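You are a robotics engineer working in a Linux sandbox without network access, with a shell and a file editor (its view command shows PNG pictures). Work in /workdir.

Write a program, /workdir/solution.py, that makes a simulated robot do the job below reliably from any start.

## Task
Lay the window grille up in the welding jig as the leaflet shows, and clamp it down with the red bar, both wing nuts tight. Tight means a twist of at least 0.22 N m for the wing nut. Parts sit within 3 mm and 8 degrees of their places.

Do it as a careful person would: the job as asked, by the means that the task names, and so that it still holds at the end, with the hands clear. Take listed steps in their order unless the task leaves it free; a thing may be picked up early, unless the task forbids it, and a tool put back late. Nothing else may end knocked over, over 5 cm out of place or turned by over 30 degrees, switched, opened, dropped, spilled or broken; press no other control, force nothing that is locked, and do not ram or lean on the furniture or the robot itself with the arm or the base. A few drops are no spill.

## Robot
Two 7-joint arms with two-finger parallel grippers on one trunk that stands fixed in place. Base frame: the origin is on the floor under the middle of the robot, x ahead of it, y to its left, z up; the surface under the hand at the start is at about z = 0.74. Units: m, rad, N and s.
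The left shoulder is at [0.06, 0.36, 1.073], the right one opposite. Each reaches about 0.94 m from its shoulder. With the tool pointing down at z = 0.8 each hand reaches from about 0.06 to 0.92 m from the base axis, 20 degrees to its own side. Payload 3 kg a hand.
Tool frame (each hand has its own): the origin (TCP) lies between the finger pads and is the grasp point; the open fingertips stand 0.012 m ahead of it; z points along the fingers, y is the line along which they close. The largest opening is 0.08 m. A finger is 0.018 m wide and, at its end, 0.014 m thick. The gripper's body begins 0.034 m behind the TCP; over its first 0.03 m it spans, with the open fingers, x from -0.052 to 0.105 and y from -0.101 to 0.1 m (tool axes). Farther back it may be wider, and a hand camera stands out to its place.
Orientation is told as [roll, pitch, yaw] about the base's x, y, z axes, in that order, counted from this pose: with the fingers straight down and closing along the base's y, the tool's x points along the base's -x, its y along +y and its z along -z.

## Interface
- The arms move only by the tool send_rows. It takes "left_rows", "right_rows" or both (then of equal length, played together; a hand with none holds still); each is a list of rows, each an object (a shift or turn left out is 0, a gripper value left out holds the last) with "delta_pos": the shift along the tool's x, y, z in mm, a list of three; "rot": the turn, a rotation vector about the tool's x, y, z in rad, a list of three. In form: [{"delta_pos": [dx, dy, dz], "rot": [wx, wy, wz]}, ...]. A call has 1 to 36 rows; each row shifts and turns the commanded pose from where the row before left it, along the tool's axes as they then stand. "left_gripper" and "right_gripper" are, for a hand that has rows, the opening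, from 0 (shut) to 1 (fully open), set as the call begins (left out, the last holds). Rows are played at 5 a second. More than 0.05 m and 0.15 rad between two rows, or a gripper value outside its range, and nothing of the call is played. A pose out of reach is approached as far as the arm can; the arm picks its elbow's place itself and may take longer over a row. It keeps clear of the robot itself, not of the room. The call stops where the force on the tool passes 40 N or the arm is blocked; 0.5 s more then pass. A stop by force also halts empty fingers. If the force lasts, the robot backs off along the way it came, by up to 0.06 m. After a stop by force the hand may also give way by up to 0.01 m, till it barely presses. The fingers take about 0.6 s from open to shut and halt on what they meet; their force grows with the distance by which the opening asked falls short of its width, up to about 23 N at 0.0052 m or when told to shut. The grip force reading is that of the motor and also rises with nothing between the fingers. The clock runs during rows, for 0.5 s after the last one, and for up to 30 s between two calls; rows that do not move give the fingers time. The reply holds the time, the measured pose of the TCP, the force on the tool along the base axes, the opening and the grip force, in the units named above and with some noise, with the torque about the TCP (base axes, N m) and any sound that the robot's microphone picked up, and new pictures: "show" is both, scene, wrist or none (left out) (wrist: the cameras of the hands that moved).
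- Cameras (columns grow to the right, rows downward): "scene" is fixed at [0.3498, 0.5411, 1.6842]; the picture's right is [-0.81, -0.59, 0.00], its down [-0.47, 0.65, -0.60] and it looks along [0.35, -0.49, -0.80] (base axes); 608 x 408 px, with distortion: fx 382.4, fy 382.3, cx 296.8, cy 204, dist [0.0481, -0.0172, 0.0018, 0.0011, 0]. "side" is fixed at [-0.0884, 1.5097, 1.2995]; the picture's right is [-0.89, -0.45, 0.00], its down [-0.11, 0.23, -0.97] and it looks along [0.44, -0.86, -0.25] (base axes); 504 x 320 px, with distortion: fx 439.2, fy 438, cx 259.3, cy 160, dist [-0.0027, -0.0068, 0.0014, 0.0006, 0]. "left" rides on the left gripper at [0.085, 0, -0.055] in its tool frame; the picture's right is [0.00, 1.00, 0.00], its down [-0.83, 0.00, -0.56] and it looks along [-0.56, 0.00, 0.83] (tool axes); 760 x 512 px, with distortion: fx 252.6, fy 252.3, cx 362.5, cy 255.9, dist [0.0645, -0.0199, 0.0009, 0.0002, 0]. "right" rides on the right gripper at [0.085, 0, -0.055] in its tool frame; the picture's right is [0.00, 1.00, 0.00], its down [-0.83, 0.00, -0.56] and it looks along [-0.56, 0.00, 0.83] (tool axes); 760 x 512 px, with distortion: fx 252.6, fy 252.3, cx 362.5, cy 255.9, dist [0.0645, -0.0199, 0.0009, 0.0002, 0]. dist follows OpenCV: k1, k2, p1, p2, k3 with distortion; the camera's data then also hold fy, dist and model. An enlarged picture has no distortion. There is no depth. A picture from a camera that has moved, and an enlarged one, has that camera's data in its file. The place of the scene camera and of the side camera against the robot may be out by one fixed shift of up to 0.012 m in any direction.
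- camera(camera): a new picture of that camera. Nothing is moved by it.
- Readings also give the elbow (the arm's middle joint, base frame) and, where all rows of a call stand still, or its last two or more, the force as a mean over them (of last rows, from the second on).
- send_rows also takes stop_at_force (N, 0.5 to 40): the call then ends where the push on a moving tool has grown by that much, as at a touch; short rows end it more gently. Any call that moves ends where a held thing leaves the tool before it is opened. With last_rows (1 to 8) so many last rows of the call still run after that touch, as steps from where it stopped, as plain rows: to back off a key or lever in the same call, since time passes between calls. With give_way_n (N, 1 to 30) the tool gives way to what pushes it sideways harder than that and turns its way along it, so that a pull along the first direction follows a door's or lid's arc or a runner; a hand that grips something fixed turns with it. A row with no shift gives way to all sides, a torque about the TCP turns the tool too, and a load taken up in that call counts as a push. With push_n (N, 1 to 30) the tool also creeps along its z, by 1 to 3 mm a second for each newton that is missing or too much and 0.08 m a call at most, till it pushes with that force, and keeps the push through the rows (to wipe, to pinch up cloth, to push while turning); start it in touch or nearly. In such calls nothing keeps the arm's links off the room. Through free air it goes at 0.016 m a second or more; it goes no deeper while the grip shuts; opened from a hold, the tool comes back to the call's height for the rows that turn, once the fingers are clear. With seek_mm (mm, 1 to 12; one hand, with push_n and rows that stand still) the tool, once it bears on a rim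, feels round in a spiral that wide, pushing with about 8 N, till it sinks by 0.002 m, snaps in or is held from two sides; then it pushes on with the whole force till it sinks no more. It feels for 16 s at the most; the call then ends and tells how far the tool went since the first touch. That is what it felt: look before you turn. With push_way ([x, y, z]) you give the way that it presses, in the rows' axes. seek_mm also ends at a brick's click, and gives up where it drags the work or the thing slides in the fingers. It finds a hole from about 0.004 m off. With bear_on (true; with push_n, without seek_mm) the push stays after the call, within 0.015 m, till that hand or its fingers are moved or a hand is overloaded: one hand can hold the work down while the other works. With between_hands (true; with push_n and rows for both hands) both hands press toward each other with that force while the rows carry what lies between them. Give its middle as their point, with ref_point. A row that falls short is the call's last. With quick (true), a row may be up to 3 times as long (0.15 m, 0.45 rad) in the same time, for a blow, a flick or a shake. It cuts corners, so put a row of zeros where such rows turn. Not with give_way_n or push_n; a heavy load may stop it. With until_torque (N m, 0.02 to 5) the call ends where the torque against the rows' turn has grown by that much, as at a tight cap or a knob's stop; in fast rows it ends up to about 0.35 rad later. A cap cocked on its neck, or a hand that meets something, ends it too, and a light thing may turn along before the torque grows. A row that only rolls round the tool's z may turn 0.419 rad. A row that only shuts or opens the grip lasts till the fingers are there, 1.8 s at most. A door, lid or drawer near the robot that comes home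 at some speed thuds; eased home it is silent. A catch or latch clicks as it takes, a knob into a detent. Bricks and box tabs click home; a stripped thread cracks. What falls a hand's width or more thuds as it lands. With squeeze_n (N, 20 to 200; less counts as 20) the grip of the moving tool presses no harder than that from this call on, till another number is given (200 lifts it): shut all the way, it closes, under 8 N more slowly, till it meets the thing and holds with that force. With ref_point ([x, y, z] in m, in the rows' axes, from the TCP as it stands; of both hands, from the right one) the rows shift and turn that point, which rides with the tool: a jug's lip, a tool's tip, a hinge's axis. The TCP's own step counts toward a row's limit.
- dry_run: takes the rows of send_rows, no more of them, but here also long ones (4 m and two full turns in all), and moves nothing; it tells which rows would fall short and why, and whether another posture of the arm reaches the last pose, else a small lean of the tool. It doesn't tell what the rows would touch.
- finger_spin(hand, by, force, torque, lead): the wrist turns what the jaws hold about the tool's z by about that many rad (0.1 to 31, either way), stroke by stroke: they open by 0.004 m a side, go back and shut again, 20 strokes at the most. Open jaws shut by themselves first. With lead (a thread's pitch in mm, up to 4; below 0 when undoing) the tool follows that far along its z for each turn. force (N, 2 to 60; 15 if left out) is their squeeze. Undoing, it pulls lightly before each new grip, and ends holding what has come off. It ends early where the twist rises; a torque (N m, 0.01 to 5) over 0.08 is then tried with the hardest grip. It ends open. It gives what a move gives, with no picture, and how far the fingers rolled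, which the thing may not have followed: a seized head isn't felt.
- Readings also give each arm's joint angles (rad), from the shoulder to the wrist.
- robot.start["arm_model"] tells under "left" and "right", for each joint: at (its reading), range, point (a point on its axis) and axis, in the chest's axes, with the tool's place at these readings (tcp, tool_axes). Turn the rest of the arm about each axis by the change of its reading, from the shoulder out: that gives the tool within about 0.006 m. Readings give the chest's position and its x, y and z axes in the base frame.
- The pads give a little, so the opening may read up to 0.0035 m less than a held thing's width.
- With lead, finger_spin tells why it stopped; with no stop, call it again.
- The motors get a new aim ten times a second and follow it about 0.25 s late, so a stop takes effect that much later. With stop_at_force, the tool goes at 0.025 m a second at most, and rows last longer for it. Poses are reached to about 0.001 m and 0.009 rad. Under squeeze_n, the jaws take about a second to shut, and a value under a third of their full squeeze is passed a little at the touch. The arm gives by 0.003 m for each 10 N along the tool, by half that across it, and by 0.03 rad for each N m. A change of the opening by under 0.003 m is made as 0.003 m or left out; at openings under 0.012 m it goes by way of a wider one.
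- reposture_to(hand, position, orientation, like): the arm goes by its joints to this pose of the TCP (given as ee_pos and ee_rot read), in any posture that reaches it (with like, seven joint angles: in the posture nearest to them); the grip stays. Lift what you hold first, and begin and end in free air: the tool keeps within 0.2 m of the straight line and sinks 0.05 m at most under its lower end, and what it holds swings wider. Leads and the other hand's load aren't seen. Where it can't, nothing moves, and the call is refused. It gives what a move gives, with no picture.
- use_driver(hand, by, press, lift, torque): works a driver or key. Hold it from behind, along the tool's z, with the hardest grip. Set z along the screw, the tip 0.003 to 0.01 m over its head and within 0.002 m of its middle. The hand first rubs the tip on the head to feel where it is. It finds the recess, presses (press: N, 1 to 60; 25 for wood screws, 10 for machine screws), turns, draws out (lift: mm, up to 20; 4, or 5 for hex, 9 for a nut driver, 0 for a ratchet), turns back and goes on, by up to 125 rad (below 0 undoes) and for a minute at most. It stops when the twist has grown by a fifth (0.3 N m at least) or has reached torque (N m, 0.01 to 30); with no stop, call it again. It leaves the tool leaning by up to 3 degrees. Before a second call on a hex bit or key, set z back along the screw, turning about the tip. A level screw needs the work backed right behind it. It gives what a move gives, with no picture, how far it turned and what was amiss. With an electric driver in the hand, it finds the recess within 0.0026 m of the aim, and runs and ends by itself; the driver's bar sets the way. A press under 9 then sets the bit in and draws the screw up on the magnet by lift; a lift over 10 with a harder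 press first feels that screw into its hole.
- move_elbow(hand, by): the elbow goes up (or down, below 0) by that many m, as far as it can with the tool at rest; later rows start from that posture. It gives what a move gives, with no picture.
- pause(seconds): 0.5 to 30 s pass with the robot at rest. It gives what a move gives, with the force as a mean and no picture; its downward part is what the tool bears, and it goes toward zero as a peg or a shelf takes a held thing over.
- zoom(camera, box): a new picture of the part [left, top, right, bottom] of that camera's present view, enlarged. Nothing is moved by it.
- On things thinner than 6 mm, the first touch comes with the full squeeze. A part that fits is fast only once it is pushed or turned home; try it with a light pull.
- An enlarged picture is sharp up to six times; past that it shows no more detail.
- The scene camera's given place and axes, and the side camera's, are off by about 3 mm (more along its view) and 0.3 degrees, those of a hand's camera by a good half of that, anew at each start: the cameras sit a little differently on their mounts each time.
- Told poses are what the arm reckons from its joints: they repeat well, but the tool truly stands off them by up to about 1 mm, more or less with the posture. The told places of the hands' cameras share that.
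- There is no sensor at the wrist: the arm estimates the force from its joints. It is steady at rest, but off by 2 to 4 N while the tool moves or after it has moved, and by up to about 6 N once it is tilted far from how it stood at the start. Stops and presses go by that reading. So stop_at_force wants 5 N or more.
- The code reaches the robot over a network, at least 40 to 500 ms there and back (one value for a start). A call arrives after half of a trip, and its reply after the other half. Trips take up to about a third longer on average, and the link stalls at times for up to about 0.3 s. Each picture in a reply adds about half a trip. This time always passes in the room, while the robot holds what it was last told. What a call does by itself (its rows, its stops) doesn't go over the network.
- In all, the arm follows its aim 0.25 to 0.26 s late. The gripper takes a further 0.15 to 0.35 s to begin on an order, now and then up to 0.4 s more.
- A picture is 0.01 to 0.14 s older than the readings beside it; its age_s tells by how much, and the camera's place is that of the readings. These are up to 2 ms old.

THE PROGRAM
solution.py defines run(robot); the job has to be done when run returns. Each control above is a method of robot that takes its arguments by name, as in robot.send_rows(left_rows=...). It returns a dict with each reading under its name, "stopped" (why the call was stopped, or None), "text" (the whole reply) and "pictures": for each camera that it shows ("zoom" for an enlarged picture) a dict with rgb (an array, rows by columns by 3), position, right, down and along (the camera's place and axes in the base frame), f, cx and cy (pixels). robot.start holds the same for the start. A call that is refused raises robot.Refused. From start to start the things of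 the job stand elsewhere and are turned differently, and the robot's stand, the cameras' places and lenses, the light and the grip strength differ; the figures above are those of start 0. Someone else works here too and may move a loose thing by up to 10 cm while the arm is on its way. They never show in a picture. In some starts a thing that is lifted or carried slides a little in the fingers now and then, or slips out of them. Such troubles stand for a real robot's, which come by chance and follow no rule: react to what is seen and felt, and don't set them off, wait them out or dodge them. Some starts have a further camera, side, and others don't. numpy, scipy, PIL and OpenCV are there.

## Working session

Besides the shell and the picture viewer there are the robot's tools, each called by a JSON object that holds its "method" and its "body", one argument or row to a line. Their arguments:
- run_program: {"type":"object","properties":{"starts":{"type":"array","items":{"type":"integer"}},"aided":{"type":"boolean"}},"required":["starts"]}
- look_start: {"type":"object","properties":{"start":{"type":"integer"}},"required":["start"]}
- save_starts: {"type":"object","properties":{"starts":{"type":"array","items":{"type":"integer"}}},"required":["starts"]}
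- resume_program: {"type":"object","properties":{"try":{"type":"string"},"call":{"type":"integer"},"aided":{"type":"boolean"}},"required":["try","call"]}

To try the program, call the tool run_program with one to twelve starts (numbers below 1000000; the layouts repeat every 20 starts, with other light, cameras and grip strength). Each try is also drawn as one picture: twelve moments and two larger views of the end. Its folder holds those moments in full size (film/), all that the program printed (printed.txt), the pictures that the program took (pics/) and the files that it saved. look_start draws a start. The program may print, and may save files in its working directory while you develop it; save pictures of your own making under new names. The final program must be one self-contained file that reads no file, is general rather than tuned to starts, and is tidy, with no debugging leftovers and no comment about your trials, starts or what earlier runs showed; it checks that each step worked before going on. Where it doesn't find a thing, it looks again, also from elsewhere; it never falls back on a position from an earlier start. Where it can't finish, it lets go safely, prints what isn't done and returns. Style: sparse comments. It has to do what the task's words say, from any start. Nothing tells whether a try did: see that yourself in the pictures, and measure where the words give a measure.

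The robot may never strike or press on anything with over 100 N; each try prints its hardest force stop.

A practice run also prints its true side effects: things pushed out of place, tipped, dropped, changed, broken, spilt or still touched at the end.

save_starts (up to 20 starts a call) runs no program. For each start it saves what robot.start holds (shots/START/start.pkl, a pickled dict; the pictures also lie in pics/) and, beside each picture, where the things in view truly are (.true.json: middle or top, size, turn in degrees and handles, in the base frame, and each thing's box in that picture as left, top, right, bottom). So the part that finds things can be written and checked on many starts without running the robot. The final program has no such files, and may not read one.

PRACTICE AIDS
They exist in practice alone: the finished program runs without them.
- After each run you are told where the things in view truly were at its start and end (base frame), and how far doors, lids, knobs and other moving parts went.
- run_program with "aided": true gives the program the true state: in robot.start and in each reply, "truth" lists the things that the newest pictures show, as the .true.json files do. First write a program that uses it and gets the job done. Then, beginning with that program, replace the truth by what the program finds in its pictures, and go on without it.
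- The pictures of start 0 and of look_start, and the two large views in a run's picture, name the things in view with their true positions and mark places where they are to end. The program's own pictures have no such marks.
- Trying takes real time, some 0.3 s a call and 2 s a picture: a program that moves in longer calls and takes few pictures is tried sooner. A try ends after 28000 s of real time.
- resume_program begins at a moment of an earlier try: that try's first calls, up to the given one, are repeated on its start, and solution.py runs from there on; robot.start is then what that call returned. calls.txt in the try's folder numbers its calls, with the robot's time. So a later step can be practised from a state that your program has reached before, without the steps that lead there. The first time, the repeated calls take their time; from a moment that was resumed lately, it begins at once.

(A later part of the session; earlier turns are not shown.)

```bash
cd /workdir && ls -la . src runs && cat build.sh && cat src/10_shapes.py
```

```text
.:
total 136
drwxr-xr-x  8 agent agent  4096 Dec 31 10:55 .
drwxr-xr-x 22 root  root   4096 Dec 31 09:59 ..
-rw-r--r--  1 agent agent   720 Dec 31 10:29 ba.npy
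-rw-r--r--  1 agent agent  3939 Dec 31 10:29 ba.py
-rw-r--r--  1 agent agent  2336 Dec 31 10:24 base.py
-rwxr-xr-x  1 agent agent    74 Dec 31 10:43 build.sh
-rw-r--r--  1 agent agent  1776 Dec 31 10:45 dev.py
-rw-r--r--  1 agent agent 36589 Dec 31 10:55 lib.py
drwxr-xr-x  2 agent agent  4096 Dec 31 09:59 pics
drwxr-xr-x 17 agent agent  4096 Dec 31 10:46 runs
drwxr-xr-x 22 agent agent  4096 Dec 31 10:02 shots
-rw-r--r--  1 agent agent 25931 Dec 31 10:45 solution.py
drwxr-xr-x  2 agent agent  4096 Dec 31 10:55 src
drwxr-xr-x  3 agent agent  4096 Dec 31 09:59 start0
-rw-r--r--  1 agent agent  2183 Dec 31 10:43 t1.py
-rw-r--r--  1 agent agent  1014 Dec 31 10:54 t2.py
-rw-r--r--  1 agent agent  1283 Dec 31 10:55 test_detect.py
drwxr-xr-x  2 agent agent  4096 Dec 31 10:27 v
-rw-r--r--  1 agent agent  1317 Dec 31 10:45 x_collect.py

runs:
total 68
drwxr-xr-x 17 agent agent 4096 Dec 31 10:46 .
drwxr-xr-x  8 agent agent 4096 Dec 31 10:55 ..
drwxr-xr-x  4 agent agent 4096 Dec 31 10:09 002_start6
drwxr-xr-x  4 agent agent 4096 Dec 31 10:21 003_start6
drwxr-xr-x  4 agent agent 4096 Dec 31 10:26 004_start11
drwxr-xr-x  4 agent agent 4096 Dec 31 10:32 005_start26
drwxr-xr-x  4 agent agent 4096 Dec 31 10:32 005_start31
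drwxr-xr-x  4 agent agent 4096 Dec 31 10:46 006_start42
drwxr-xr-x  4 agent agent 4096 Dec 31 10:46 006_start43
drwxr-xr-x  4 agent agent 4096 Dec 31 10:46 006_start44
drwxr-xr-x  4 agent agent 4096 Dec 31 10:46 006_start46
drwxr-xr-x  4 agent agent 4096 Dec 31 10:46 006_start47
drwxr-xr-x  4 agent agent 4096 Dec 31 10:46 006_start48
drwxr-xr-x  4 agent agent 4096 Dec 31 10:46 006_start49
drwxr-xr-x  4 agent agent 4096 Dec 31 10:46 006_start53
drwxr-xr-x  4 agent agent 4096 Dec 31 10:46 006_start56
drwxr-xr-x  4 agent agent 4096 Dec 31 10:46 006_start57

src:
total 48
drwxr-xr-x 2 agent agent  4096 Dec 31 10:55 .
drwxr-xr-x 8 agent agent  4096 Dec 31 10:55 ..
-rw-r--r-- 1 agent agent 10371 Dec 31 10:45 10_shapes.py
-rw-r--r-- 1 agent agent  7054 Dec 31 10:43 20_vision.py
-rw-r--r-- 1 agent agent 11975 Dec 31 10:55 25_detect.py
-rw-r--r-- 1 agent agent  7189 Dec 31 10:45 30_arm.py
#!/bin/sh
cd /workdir; cat src/*.py > lib.py; cat lib.py $1 > solution.py
"""Lays the window grille up in the welding jig and clamps it down.

Poses are 4x4 matrices in the base frame. The jig's frame sits on its plate in the middle of the
grille, x toward the spear tips. Shapes are drawn in millimetres; everything else is in metres.
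"""
import itertools
from dataclasses import dataclass

import cv2
import numpy as np
from scipy.interpolate import CubicSpline
from scipy.spatial import ConvexHull
from scipy.spatial.transform import Rotation

MM = 1e-3
DEG = np.pi / 180
UP = np.array([0.0, 0.0, 1.0])


# ---------------------------------------------------------------- poses

def pose(shift=(0, 0, 0), turn=(0, 0, 0)):
    T = np.eye(4)
    T[:3, :3] = cv2.Rodrigues(np.asarray(turn, float))[0]
    T[:3, 3] = shift
    return T


def flat(x, y, z, yaw=0.0):
    return pose((x, y, z), (0, 0, yaw))


def inv(T):
    return np.linalg.inv(T)


def apply(T, points):
    return np.asarray(points) @ T[:3, :3].T + T[:3, 3]


def moved(T, shift=(0, 0, 0), turn=(0, 0, 0)):
    """T turned about its own origin and shifted, both along the axes that it is given in."""
    out = pose(turn=turn) @ T
    out[:3, 3] = T[:3, 3] + shift
    return out


def turn_between(A, B):
    return Rotation.from_matrix(B[:3, :3] @ A[:3, :3].T).as_rotvec()


def yaw_of(T):
    return np.arctan2(T[1, 0], T[0, 0])


def norm(v):
    return np.linalg.norm(v, axis=-1)


def unit(v):
    return v / np.maximum(norm(v), 1e-12)[..., None]


def lean_onto(a, b):
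    """The shortest turn that takes direction a to direction b."""
    axis = np.cross(a, b)
    if norm(axis) < 1e-9 and np.dot(a, b) < 0:
        return unit(np.cross(a, [0.0, 1.0, 0.01])) * np.pi
    return unit(axis) * np.arctan2(norm(axis), np.dot(a, b))


def lattice(*axes):
    return np.stack(np.meshgrid(*axes, indexing='ij'), -1).reshape(-1, len(axes)).astype(float)


# ---------------------------------------------------------------- shapes

def rectangle(x0, x1, y0, y1):
    return np.array([(x0, y0), (x1, y0), (x1, y1), (x0, y1)], float)


def circle(radius, x=0.0, y=0.0, n=48):
    a = np.linspace(0, 2 * np.pi, n, endpoint=False)
    return np.c_[x + radius * np.cos(a), y + radius * np.sin(a)]


def along_line(line, spacing, closed=True):
    """Evenly spaced points on a polyline and their tangents; corners are left out."""
    line = np.vstack([line, line[:1]]) if closed else np.asarray(line, float)
    s = np.r_[0, np.cumsum(norm(np.diff(line, axis=0)))]
    at = np.arange(spacing / 2, s[-1], spacing)
    before, here, after = (np.c_[np.interp(at + d, s, line[:, 0]), np.interp(at + d, s, line[:, 1])]
                           for d in (-0.5 * MM, 0, 0.5 * MM))
    straight = (unit(here - before) * unit(after - here)).sum(1) > 0.95
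    return here[straight], unit(after - before)[straight]


def at_height(points, z):
    return np.c_[points, np.full(len(points), z)]


class Prism:
    """An outline with holes, extruded from z0 to z1."""
    CELL = 0.25 * MM

    def __init__(self, loops, z0, z1, frame=np.eye(4), sharp=True):
        self.loops = [np.asarray(loop, float) * MM for loop in loops]
        self.z0, self.z1, self.frame, self.sharp = z0 * MM, z1 * MM, frame, sharp
        self.into = inv(frame)
        self.low, self.high = self.loops[0].min(0) - 10 * MM, self.loops[0].max(0) + 10 * MM
        inside = np.zeros(np.ceil((self.high - self.low) / self.CELL).astype(int)[::-1] + 2, np.uint8)
        cv2.fillPoly(inside, [np.round((loop - self.low) / self.CELL * 16).astype(np.int32)
                              for loop in self.loops], 1, shift=4)
        depth = np.maximum(cv2.distanceTransform(inside, cv2.DIST_L2, 5) - 1, 0)
        self.field = (cv2.distanceTransform(1 - inside, cv2.DIST_L2, 5) - depth) * self.CELL

    def distance(self, points):
        q = apply(self.into, points)
        near = np.clip(q[..., :2], self.low, self.high)
        cell = ((near - self.low) / self.CELL + 0.5).astype(int)
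        sideways = self.field[cell[..., 1], cell[..., 0]] + np.abs(near - q[..., :2]).max(-1)
        return np.maximum(sideways, np.maximum(self.z0 - q[..., 2], q[..., 2] - self.z1))

    def rims(self, z):
        return [apply(self.frame, at_height(loop, z)) for loop in self.loops]


class Marks:
    """Points on lines that a camera can find: edges, or with ridge set, bright strokes."""

    def __init__(self, points, tangents, ridge=False):
        self.points, self.tangents = points, tangents
        self.ridge = np.broadcast_to(ridge, len(points))

    def seen_from(self, eye):
        return np.ones(len(self.points), bool)


class Shape(Marks):
    """A part: its prisms, its colour and the turns that leave it looking the same."""

    def __init__(self, name, colour, prisms, symmetries, spacing=2.0):
        self.name, self.colour, self.prisms, self.symmetries = name, colour, prisms, symmetries
        points, tangents = [], []
        for prism in (p for p in prisms if p.sharp):
            for loop, z in itertools.product(prism.loops, (prism.z0, prism.z1)):
                p, t = along_line(loop, spacing * MM)
                points.append(apply(prism.frame, at_height(p, z)))
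                tangents.append(at_height(t, 0) @ prism.frame[:3, :3].T)
        super().__init__(np.vstack(points), np.vstack(tangents))
        self.corners = np.vstack([rim for p in prisms for z in (p.z0, p.z1) for rim in p.rims(z)])
        self.low, self.high = self.corners.min(0), self.corners.max(0)
        self.radius = norm(self.corners).max()
        grid = lattice(*(np.arange(a + 0.7 * MM, b, 1.5 * MM) for a, b in zip(self.low, self.high)))
        self.body = grid[self.distance(grid) < -0.5 * MM]
        self.sparse = self.body[np.random.default_rng(0).permutation(len(self.body))[:150]]

    def distance(self, points):
        return np.min([prism.distance(points) for prism in self.prisms], axis=0)

    def seen_from(self, eye):
        steps = np.array([1, 2, 3.5, 5, 7, 9, 11, 13, 16, 20]) * MM
        rays = self.points[:, None] + unit(eye - self.points)[:, None] * steps[:, None]
        return self.distance(rays).min(1) > -0.3 * MM


def turns(about_z, about_x=1, about_y=1):
    return [pose(turn=(0, 0, 2 * np.pi * i / about_z)) @ pose(turn=(2 * np.pi * j / about_x, 0, 0))
            @ pose(turn=(0, 2 * np.pi * k / about_y, 0))
            for k in range(about_y) for j in range(about_x) for i in range(about_z)]


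def scroll_line():
    half = np.array([(0, 26.5), (21.0, 21.75), (34.45, 10.7), (40.15, -3.75), (34.7, -19.95), (21.3, -26.45),
                     (7.5, -19.95), (3.4, -6.15), (8.7, 3.35), (17.0, 6.4), (24.55, 3.85), (27.6, -0.75),
                     (28.05, -4.0)])
    line = np.vstack([half[:0:-1] * [-1, 1], half])
    s = np.r_[0, np.cumsum(norm(np.diff(line, axis=0)))]
    return CubicSpline(s, line)(np.linspace(0, s[-1], 110))


def strip(line, width):
    side = unit(np.gradient(line, axis=0)) @ [[0, 1], [-1, 0]] * width / 2
    return np.vstack([line + side, (line - side)[::-1]])


def bar(x0, x1, sharp=True):
    return Prism([rectangle(x0, x1, -6, 6)], -6, 6, sharp=sharp)


def mirrored(half):
    return np.vstack([half, np.array(half)[::-1] * [1, -1]])


SCROLL_LINE = scroll_line()
SPEAR_OUTLINE = np.array([(-20, -6), (-8, -6), (0, -12), (20, 0), (0, 12), (-8, 6), (-20, 6)], float)
CLAMP_OUTLINE = mirrored([(-142, -7), (-140.8, -9.8), (-138, -11), (138, -11), (140.8, -9.8), (142, -7)])
WING = np.array([(8, -4), (15.5, -1.3), (20.7, 6.5), (20.7, 12.7), (17.3, 16.1), (13.2, 15.1), (8, 6.3)])
STUD_SPAN, STUD_HEIGHT = 131, 32

RAIL = Shape('long rail', 'iron', [bar(-109.5, 109.5)], turns(2, 4), 2.5)
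PLAIN = Shape('plain bar', 'iron', [bar(-84, 84)], turns(2, 4), 2.5)
TWISTED = Shape('twisted bar', 'steel', [bar(-84, -50), bar(-50, 50, False), bar(50, 84)], turns(2, 4))
SCROLL = Shape('scroll', 'iron', [Prism([strip(SCROLL_LINE, 3)], -6, 6)], turns(1, 1, 2), 2.5)
RING = Shape('ring', 'iron', [Prism([circle(28), circle(25)], -6, 6)], turns(36, 2))
DIAMOND = Shape('diamond', 'brass', [Prism([circle(27.6, n=4), circle(23.4, n=4)], -6, 6)], turns(4, 2))
SPEAR = Shape('spear tip', 'brass', [Prism([SPEAR_OUTLINE], -6, 6)], turns(1, 2), 1.2)
CLAMP = Shape('clamp bar', 'red', [Prism([CLAMP_OUTLINE, circle(4.5, -STUD_SPAN), circle(4.5, STUD_SPAN)], -4, 4)],
              turns(2, 2))
NUT = Shape('wing nut', 'steel', [Prism([circle(8.8), circle(4.3)], -6, 6)]
            + [Prism([WING * [s, 1]], -2.1, 2.1, pose(turn=(np.pi / 2, 0, 0))) for s in (1, -1)], turns(2), 1.2)
SHAPES = (CLAMP, RAIL, PLAIN, TWISTED, SCROLL, RING, DIAMOND, SPEAR, NUT)

# The leaflet's steps, in order: the part and its places (x, y, z in mm, yaw in degrees) in the jig.
LEAFLET = [
    (RAIL, [(90.5, 0, 6, 90), (-90.5, 0, 6, 90)]),
    (PLAIN, [(0, -103.5, 6, 0), (0, 103.5, 6, 0)]),
    (TWISTED, [(0, -34.5, 6, 0), (0, 34.5, 6, 0)]),
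    (SCROLL, [(42.2, -69, 6, 180), (-42.2, -69, 6, 180), (42.2, 69, 6, 0), (-42.2, 69, 6, 0)]),
    (RING, [(56.3, 0, 6, 0), (-56.3, 0, 6, 0)]),
    (DIAMOND, [(0, 0, 6, 0)]),
    (SPEAR, [(117, -34.5, 6, 0), (117, 34.5, 6, 0)]),
    (CLAMP, [(0, 0, 16, 90)]),
    (NUT, [(0, -STUD_SPAN, 26, 0), (0, STUD_SPAN, 26, 0)]),
]

PINS = MM * np.array(sorted(
    {(i * x, j * y) for i in (1, -1) for j in (1, -1)
     for x, y in [(18, 0), (35.2, 0), (81, 25), (81, 44), (81, 94), (81, 113), (90.5, 113), (100, 80)]}
    | {(x, j * y) for j in (1, -1) for x, y in [(102.5, 25), (102.5, 44), (131.8, 27), (131.8, 42)]}))
STUDS = MM * np.array([(0, -STUD_SPAN), (0, STUD_SPAN)])
PLATE = MM * np.array([(-108, -148), (143, 148)])
BOARD = MM * np.array([(-142.5, -430), (177.5, 430)])
BOARD_TOP, TABLE_TOP = -6 * MM, -16 * MM
LEAFLET_FOOT, LEAFLET_HALF_WIDTH = 185 * MM, 212 * MM


def jig_marks():
    """The drawing on the plate."""
    lines = [(circle(25.5, n=4), True)]
    for i in (1, -1):
        lines += [([(-83, i * y), (83, i * y)], False) for y in (34.5, 103.5)]
        lines += [([(i * 90.5, -108), (i * 90.5, 108)], False), (circle(26.5, i * 56.3), True),
                  (SPEAR_OUTLINE + [117, i * 34.5], True)]
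        lines += [((SCROLL_LINE + [x, 69]) * [1, i], False) for x in (42.2, -42.2)]
    points, tangents = zip(*(along_line(np.array(line) * MM, 3 * MM, closed) for line, closed in lines))
    return Marks(at_height(np.vstack(points), 0), at_height(np.vstack(tangents), 0), ridge=True)


DRAWING = jig_marks()
```

```bash
cd /workdir && cat src/20_vision.py src/25_detect.py
```

```text
# ---------------------------------------------------------------- vision

class View:
    """A picture with its camera; mount corrects the camera's told pose."""

    def __init__(self, picture, mount=np.eye(4)):
        self.rgb = np.ascontiguousarray(picture['rgb'], np.float32)
        axes = np.c_[picture['right'], picture['down'], picture['along']]
        self.pose = pose(picture['position'], Rotation.from_matrix(axes).as_rotvec()) @ mount
        self.eye = self.pose[:3, 3]
        self.focal = np.array([picture['f'], picture.get('fy', picture['f'])])
        self.centre = np.array([picture['cx'], picture['cy']]) - 0.5
        self.dist = picture.get('dist')
        self.size = np.array(self.rgb.shape[1::-1])
        self.log = np.log(cv2.GaussianBlur(self.rgb, (0, 0), 0.8) + 20)
        self.slope = [cv2.Sobel(self.log, -1, i, 1 - i, scale=1 / 8) for i in (1, 0)]
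        self.hidden = self.blank()

    def blank(self):
        return np.zeros(self.rgb.shape[:2], np.uint8)

    def project(self, points):
        q = (np.asarray(points) - self.eye) @ self.pose[:3, :3]
        p = np.clip(q[..., :2] / np.maximum(q[..., 2:], 5 * MM), -20, 20)
        if self.dist is not None:
            k1, k2, p1, p2, k3 = self.dist
            r2 = np.minimum((p ** 2).sum(-1, keepdims=True), 4)
            p = p * (1 + k1 * r2 + k2 * r2 ** 2 + k3 * r2 ** 3 + 2 * (p @ [p2, p1])[..., None]) + r2 * [p2, p1]
        return p * self.focal + self.centre

    def on_level(self, pixels, z):
        p = (np.asarray(pixels) - self.centre) / self.focal
        ray = p @ self.pose[:3, :2].T + self.pose[:3, 2]
        return self.eye + ray * (z - self.eye[2]) / np.minimum(ray[..., 2:], -1e-3)

    def scale(self, point):
        """Pixels per metre."""
        return self.focal[0] / np.maximum((point - self.eye) @ self.pose[:3, 2], 0.02)

    def shows(self, pixels, hidden=None):
        inside = ((pixels > 3) & (pixels < self.size - 4)).all(-1)
        cell = np.where(inside[..., None], pixels + 0.5, 0).astype(int)
        return inside & ((self.hidden if hidden is None else hidden)[cell[..., 1], cell[..., 0]] == 0)

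    def cover(self, things, margin=0):
        """The pixels that these (prisms, pose) pairs cover."""
        mask = self.blank()
        for prisms, T in things:
            for prism in prisms:
                low, high = ([np.round(self.project(apply(T, rim)) * 4).astype(np.int32) for rim in prism.rims(z)]
                             for z in (prism.z0, prism.z1))
                for cap in (low, high):
                    cv2.fillPoly(mask, cap, 1, shift=2)
                for a, b in zip(low, high):
                    for quad in np.stack([a, b, np.roll(b, 1, 0), np.roll(a, 1, 0)], 1):
                        cv2.fillConvexPoly(mask, quad, 1, shift=2)
        return cv2.dilate(mask, np.ones((2 * margin + 1,) * 2, np.uint8))


def sample(image, pixels):
    """The image's values at an (n, m, 2) array of pixels."""
    return cv2.remap(image, np.ascontiguousarray(pixels, np.float32), None, cv2.INTER_LINEAR)


def find_lines(marks, T, view, hidden, span):
    """Looks across each visible mark for its line in the picture."""
    keep = marks.seen_from(apply(inv(T), view.eye)) & view.shows(view.project(apply(T, marks.points)), hidden)
    if keep.sum() < 3:
        return None
    points, ridge = marks.points[keep], marks.ridge[keep]
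    world = apply(T, points)
    pixels = view.project(world)
    tangent = unit(view.project(apply(T, points + marks.tangents[keep] * 0.1 * MM)) - pixels)
    normal = tangent @ [[0, 1], [-1, 0]]
    scale = view.scale(world)
    reach = np.maximum(span * scale, 2.0)
    steps = np.linspace(-1, 1, 2 * int(np.clip(reach.max(), 5, 30)) + 1)
    probe = pixels[:, None] + normal[:, None] * (reach[:, None] * steps)[..., None]
    probes = [probe + (tangent * k * np.maximum(0.4 * MM * scale, 0.7)[:, None])[:, None] for k in (-1, 0, 1)]
    gx, gy = (sum(sample(g, p) for p in probes) / 3 for g in view.slope)
    nx, ny = normal.T[:, :, None, None]
    response = norm(gx * nx + gy * ny) - norm(gy * nx - gx * ny)
    if ridge.any():
        side = (normal * np.maximum(0.7 * MM * scale, 1.5)[:, None])[:, None]
        red = np.ascontiguousarray(view.log[..., 0])
        left, middle, right = (sum(sample(red, p + k * side) for p in probes) / 3 for k in (-1, 0, 1))
        response = np.where(ridge[:, None], (middle - (left + right) / 2 - 0.4 * np.abs(left - right)) / 4, response)
    a, b, c = response[:, :-2], response[:, 1:-1], response[:, 2:]
    peaks = (b >= a) & (b > c) & (b > 0.014)
    best = np.where(peaks, np.sqrt(np.abs(b)) * np.exp(-1.2 * steps[1:-1] ** 2), 0).argmax(1)
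    rows = np.arange(len(best))
    a, b, c = a[rows, best], b[rows, best], c[rows, best]
    offset = (steps[best + 1] + (steps[1] - steps[0]) * (a - c) / np.minimum(2 * (a - 2 * b + c), -1e-9)) * reach
    found = peaks[rows, best]
    offset = np.where(found, offset, reach)
    return points, pixels + normal * offset[:, None], normal, scale, reach, offset, found * np.clip(b / 0.04, 0, 1)


@dataclass
class Fit:
    pose: np.ndarray
    score: float
    count: int


def fit(marks, T, views, sigma, spans=(2.5, 1.2, 0.7), hidden=None, prior=None):
    """Fits a pose to the lines in the views.

    sigma tells how far it may stray from the prior: mm along and degrees about the base's axes.
    The score is the share of the visible marks that lie on a line.
    """
    prior = T if prior is None else prior
    hidden = hidden or [view.hidden for view in views]
    stiffness = np.diag(1 / (np.array(sigma) * np.repeat([MM, DEG], 3)) ** 2)
    for span in spans:
        seen = [(view, find_lines(marks, T, view, mask, span * MM)) for view, mask in zip(views, hidden)]
        for slack in (1.0, 0.6, 0.35, 0.25):
            A = stiffness.copy()
            b = stiffness @ np.r_[prior[:3, 3] - T[:3, 3], turn_between(T, prior)]
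            for view, lines in seen:
                if lines is None:
                    continue
                points, target, normal, scale, reach, _, strength = lines
                world = apply(T, points)
                pixels = view.project(world)
                miss = ((target - pixels) * normal).sum(1)
                nudged = view.project(world[:, None] + np.eye(3) * 0.1 * MM) - pixels[:, None]
                J = (nudged * normal[:, None]).sum(2) / (0.1 * MM)
                J = np.c_[J, np.cross(world - T[:3, 3], J)]
                weight = strength / (1 + (miss / (slack * reach)) ** 2) ** 2 / (1.5 ** 2 + (0.3 * MM * scale) ** 2)
                A += (J.T * weight) @ J
                b += (J.T * weight) @ miss
            step = np.linalg.solve(A, b)
            T = moved(T, step[:3], step[3:])
    hits = []
    for view, mask in zip(views, hidden):
        lines = find_lines(marks, T, view, mask, 0.6 * MM)
        if lines is not None:
            hits.extend((np.abs(lines[5]) < 0.6 * lines[4]) * np.minimum(2 * lines[6], 1))
    return Fit(T, float(np.mean(hits)) if hits else 0.0, len(hits))


# ---------------------------------------------------------------- finding things

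@dataclass(eq=False)
class Part:
    shape: Shape
    pose: np.ndarray
    score: float = 1.0

    @property
    def at(self):
        return self.pose[:3, 3]

    def distance(self, points):
        return self.shape.distance(apply(inv(self.pose), points))


def outside(box, q):
    """How far the points lie outside a rectangle of the jig's frame."""
    return np.maximum(box[0] - q[..., :2], q[..., :2] - box[1]).max(-1)


def ground(q):
    return np.where(outside(PLATE, q) < 0, 0, np.where(outside(BOARD, q) < 0, BOARD_TOP, TABLE_TOP))


def set_down(shape, T, jig):
    q = apply(inv(jig) @ T, shape.points)
    return moved(T, UP * (ground(q) - q[:, 2]).max())


def tilt_of(T):
    return np.arccos(np.clip(T[2, 2], -1, 1))


def levelled(T):
    return moved(T, turn=lean_onto(T[:3, 2], UP))


def face_up(shape, T):
    return max((T @ S for S in shape.symmetries), key=lambda U: round(U[2, 2], 6))


def ramp(values, low, high):
    return np.clip((values - low) / (high - low), 0, 1)


def is_blue(log):
    return (log[..., 2] - log[..., 0] > 0.15) & (log[..., 1] - log[..., 0] > 0.1) & (log[..., 2] - log[..., 1] > -0.02)


def is_green(log):
    return (log[..., 1] - log[..., 0] > 0.2) & (log[..., 1] - log[..., 2] > 0.06)


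def colour_maps(view):
    """For each colour of part, how much each pixel looks like it."""
    small = cv2.resize(view.rgb, None, fx=1 / 6, fy=1 / 6, interpolation=cv2.INTER_AREA).astype(np.uint8)
    around = np.log(cv2.resize(cv2.medianBlur(small, 31), tuple(view.size)).astype(np.float32) + 20)
    red, yellow = view.log[..., 0] - view.log[..., 1], view.log[..., 1] - view.log[..., 2]
    warm_around = around[..., 0] - around[..., 2]
    bright = view.log.max(2) - around.max(2)
    plain = ramp(red, -0.2, -0.1) * ramp(red, 0.4, 0.28) * ramp(yellow, 0.55, 0.42)
    greyer = np.where(warm_around > 0, ramp(warm_around - red - yellow, 0.06, 0.2), ramp(red + yellow, 0.3, 0.2))
    maps = {'iron': plain * ramp(bright, -0.25, -0.55),
            'steel': plain * greyer * ramp(bright, -0.95, -0.7),
            'brass': np.maximum(ramp(yellow, 0.38, 0.52), ramp(bright, 0.3, 0.5) * ramp(yellow, 0.03, 0.1)),
            'red': ramp(red, 0.3, 0.45) * ramp(red - yellow, 0.15, 0.3)}
    return {colour: (m * (view.hidden == 0)).astype(np.float32) for colour, m in maps.items()}


def edge_maps(view, size=3):
    """For eight directions, whether an edge runs across it near each pixel."""
    maps = []
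    for angle in np.arange(8) * np.pi / 8:
        c, s = np.float32(np.cos(angle)), np.float32(np.sin(angle))
        edge = norm(view.slope[0] * c + view.slope[1] * s) - norm(view.slope[1] * c - view.slope[0] * s)
        maps.append(cv2.GaussianBlur(cv2.dilate(ramp(edge, 0.01, 0.06), np.ones((size, size))), (0, 0), size / 3))
    return np.array(maps)


def edge_pixels(shape, T, view, chosen):
    """Where these marks fall in the picture, and the direction across each; T may be a stack of poses."""
    a, b = (view.project(p @ np.swapaxes(T[..., :3, :3], -1, -2) + T[..., None, :3, 3])
            for p in (shape.points[chosen], shape.points[chosen] + shape.tangents[chosen] * MM))
    return a, np.round(np.arctan2((b - a)[..., 1], (b - a)[..., 0]) / (np.pi / 8) + 4).astype(int) % 8


def few_marks(shape, T, view, count):
    seen = np.flatnonzero(shape.seen_from(apply(inv(T), view.eye)))
    return seen[np.linspace(0, len(seen) - 1, count).astype(int)]


def toppled(shape):
    """The turns in which the part can rest other than on its face."""
    hull = ConvexHull(shape.corners)
    heights = -(hull.equations[:, :3] @ shape.body.mean(0) + hull.equations[:, 3])
    downs = [-UP]
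    for i in np.argsort(heights):
        down = hull.equations[i, :3]
        foot = shape.body.mean(0) + down * heights[i]
        if (hull.equations @ np.r_[foot, 1]).max() < 0.1 * MM and all(
                other @ S[:3, :3] @ down < 0.94 for other in downs for S in shape.symmetries):
            downs.append(down)
    return [pose(turn=lean_onto(down, -UP)) for down in downs[1:]]


def leans(shape, spot, jig):
    """The ways in which a part at this spot may lean."""
    q = apply(inv(jig), spot)
    ways = [s * np.eye(3)[i] for i in (0, 1) for s, edge in zip((-1, 1), BOARD[:, i])
            if -12 * MM < s * (q[i] - edge) and outside(BOARD, q) < shape.radius + 5 * MM]
    if len(ways) == 2:
        ways.append(unit(ways[0] + ways[1]))
    angles = (15, 28, 40) if shape.radius < 0.028 else (15,) if shape.radius < 0.06 else ()
    return [np.eye(4)] + [pose(turn=np.cross(UP, jig[:3, :3] @ way) * a * DEG) for way in ways for a in angles]


def match(shape, view, colour, edges, box, jig, rests):
    """The poses in which the shape best matches the picture, its middle within the box of pixels."""
    x, y, w, h = box
    middle = np.array([x + w // 2, y + h // 2])
    spot = view.on_level(middle, jig[2, 3])
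    pad = int(2 * shape.radius * view.scale(spot)) + 20
    layers = np.pad(np.concatenate([edges, colour[None]]), ((0, 0), (pad, pad), (pad, pad)))
    period = 2 * np.pi / sum(S[2, 2] > 0.99 for S in shape.symmetries)
    best, which, tried = np.zeros((h, w), np.float32), np.zeros((h, w), int), []
    for rest in rests:
        upright = rest[2, 2] > 0.99
        for lean, yaw in itertools.product(leans(shape, spot, jig) if upright else [np.eye(4)],
                                           np.arange(0, period if upright else 2 * np.pi, 2.2 * MM / shape.radius)):
            T = pose(spot) @ lean @ flat(0, 0, 0, yaw) @ rest
            T = set_down(shape, T, jig)
            T[:3, 3] = view.on_level(middle, T[2, 3])
            pixels, layer = edge_pixels(shape, T, view, few_marks(shape, T, view, 60))
            pixels = np.vstack([pixels, view.project(apply(T, shape.sparse[:40]))]) - middle
            total = np.zeros((h, w), np.float32)
            for (u, v), k in zip(np.clip(np.round(pixels), -pad, pad).astype(int) + [x + pad, y + pad],
                                 np.r_[layer, [8] * 40]):
                total += layers[k, v:v + h, u:u + w]
            which[total > best] = len(tried)
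            np.maximum(best, total, out=best)
            tried.append(T)
    poses = []
    while len(poses) < 4 and best.max() > 45:
        v, u = np.unravel_index(best.argmax(), best.shape)
        T = tried[which[v, u]].copy()
        T[:3, 3] = view.on_level((x + u, y + v), T[2, 3])
        poses.append(T)
        cv2.circle(best, (int(u), int(v)), int(min(0.2 * shape.radius, 0.01) * view.scale(spot)), 0, -1)
    return poses


def fit_resting(shape, T, views, jig, spans=(2.5, 1.2, 0.7), hidden=None):
    """Fits a part that lies somewhere; it is taken to lie flat unless it leans visibly."""
    free = fit(shape, T, views, (5, 5, 2, 6, 6, 10), spans, hidden)
    level = set_down(shape, levelled(free.pose), jig)
    level[:3, 3] = views[-1].on_level(views[-1].project(free.pose[:3, 3]), level[2, 3])
    level = fit(shape, level, views, (5, 5, 0.4, 0.02, 0.02, 10), spans, hidden)
    q = apply(inv(jig), level.pose[:3, 3])
    borne = q[2] + shape.low[2] < ground(q + lattice(*[(-3 * MM, 3 * MM)] * 3)).max() + 3 * MM
    return level if level.score > free.score - (0.06 if borne else -0.03) else free


def find_parts(view, jig, known=(), placed=()):
    """The loose parts in a view from above. Known ones are looked for where they were first."""
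    view.hidden = view.hidden | view.cover([(p.shape.prisms, p.pose) for p in placed], 1)
    colours, edges, parts = colour_maps(view), edge_maps(view), []

    def judged(shape, T):
        result = fit_resting(shape, T, [view], jig)
        pixels = view.project(apply(result.pose, shape.sparse))
        shown = view.shows(pixels)
        if shown.mean() < 0.85:
            return Part(shape, T, 0.0)
        tint = sample(colours[shape.colour], pixels[None, shown]).mean()
        enough = {'iron': 0.85, 'red': 0.8, 'brass': 0.6, 'steel': 0.35}[shape.colour]
        return Part(shape, face_up(shape, result.pose), result.score * min(tint / enough, 1) ** 2)

    def accept(candidates):
        for part in sorted(candidates, key=lambda p: -p.score * p.shape.radius ** 0.4):
            own = apply(part.pose, part.shape.sparse)
            if part.score > 0.55 and all((p.distance(own) < MM).mean() < 0.1 for p in parts):
                parts.append(part)

    accept([judged(p.shape, p.pose) for p in known if view.shows(view.project(p.at))])
    for upright in (True, False):
        for colour in ('red', 'iron', 'brass', 'steel'):
            spare = (colours[colour] > 0.5) & (view.cover([(p.shape.prisms, p.pose) for p in parts], 5) == 0)
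            spare = cv2.morphologyEx(spare.astype(np.uint8), cv2.MORPH_OPEN, np.ones((2, 2)))
            spare = cv2.morphologyEx(spare, cv2.MORPH_CLOSE, np.ones((7, 7)))
            for x, y, w, h, area in cv2.connectedComponentsWithStats(spare)[2][1:]:
                spot = view.on_level((x + w / 2, y + h / 2), jig[2, 3])
                scale = view.scale(spot)
                extent = np.hypot(w, h) / scale
                if not 100 * MM ** 2 < area / scale ** 2 < 0.03 or outside(BOARD, apply(inv(jig), spot)) > 0.3:
                    continue
                grow = int(6 * MM * scale)
                box = (max(x - grow, 0), max(y - grow, 0))
                box += (min(x + w + grow, view.size[0]) - box[0], min(y + h + grow, view.size[1]) - box[1])
                accept([judged(shape, T) for shape in SHAPES
                        if shape.colour == colour and extent > shape.radius * (0.7 if shape is NUT else 1.3)
                        and (upright or (shape.radius < 0.06 and extent < 4 * shape.radius))
                        for T in match(shape, view, colours[colour], edges, box, jig,
                                       [np.eye(4)] if upright else toppled(shape))])
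    return parts


def track(shape, T, view, offsets, hidden):
    """Of the poses offset @ T, the one whose edges match the picture best."""
    edges = edge_maps(view, 2 * int(0.6 * MM * view.scale(T[:3, 3])) + 1)
    edges[:, hidden > 0] = 0.25
    poses = offsets @ T
    pixels, layer = edge_pixels(shape, poses, view, few_marks(shape, T, view, 160))
    inside = view.shows(pixels, view.blank())
    cell = np.where(inside[..., None], pixels + 0.5, 0).astype(int)
    scores = np.where(inside, edges[layer, cell[..., 1], cell[..., 0]], 0.25).mean(1)
    return poses[(scores - 0.5 * norm(poses[:, :3, 3] - T[:3, 3])).argmax()]


def plate_in(views, z, cell):
    """The blue plate as these views show it at height z: its middle, the yaw of its short side and its sides."""
    xs, ys = np.arange(0.25, 1.1, cell), np.arange(-0.7, 0.7, cell)
    grid = lattice(xs, ys, [z]).reshape(len(xs), len(ys), 3)
    blue = 0
    for view in views:
        pixels = view.project(grid)
        blue = blue + (is_blue(sample(view.log, pixels)) & view.shows(pixels)).astype(np.uint8)
    blue = cv2.morphologyEx((blue >= min(len(views), 2)).astype(np.uint8), cv2.MORPH_CLOSE, np.ones((5, 5)))
    blue = cv2.morphologyEx(blue, cv2.MORPH_OPEN, np.ones((5, 5)))
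    outlines = cv2.findContours(np.ascontiguousarray(blue.T), cv2.RETR_EXTERNAL, cv2.CHAIN_APPROX_SIMPLE)[0]
    if not outlines:
        return None
    middle, sides, angle = cv2.minAreaRect(max(outlines, key=cv2.contourArea))
    yaw = (angle + (90 if sides[0] > sides[1] else 0)) * DEG
    return np.r_[np.array(middle) * cell + [xs[0], ys[0]], z], yaw, np.sort(sides) * cell


def fit_jig(view, middle, yaw, sides):
    depth = np.sqrt(np.prod(PLATE[1] - PLATE[0]) / max(np.prod(sides), 1e-4))
    guesses = [flat(*(view.eye + (middle - view.eye) * k), yaw + turn) @ pose(-np.r_[PLATE.mean(0), 0])
               for turn in (0, np.pi) for k in (1, depth)]
    return max((fit(DRAWING, T, [view], (10, 10, 10, 0.01, 0.01, 3), (5, 2.5, 1.2, 0.7)) for T in guesses),
               key=lambda result: result.score)
```

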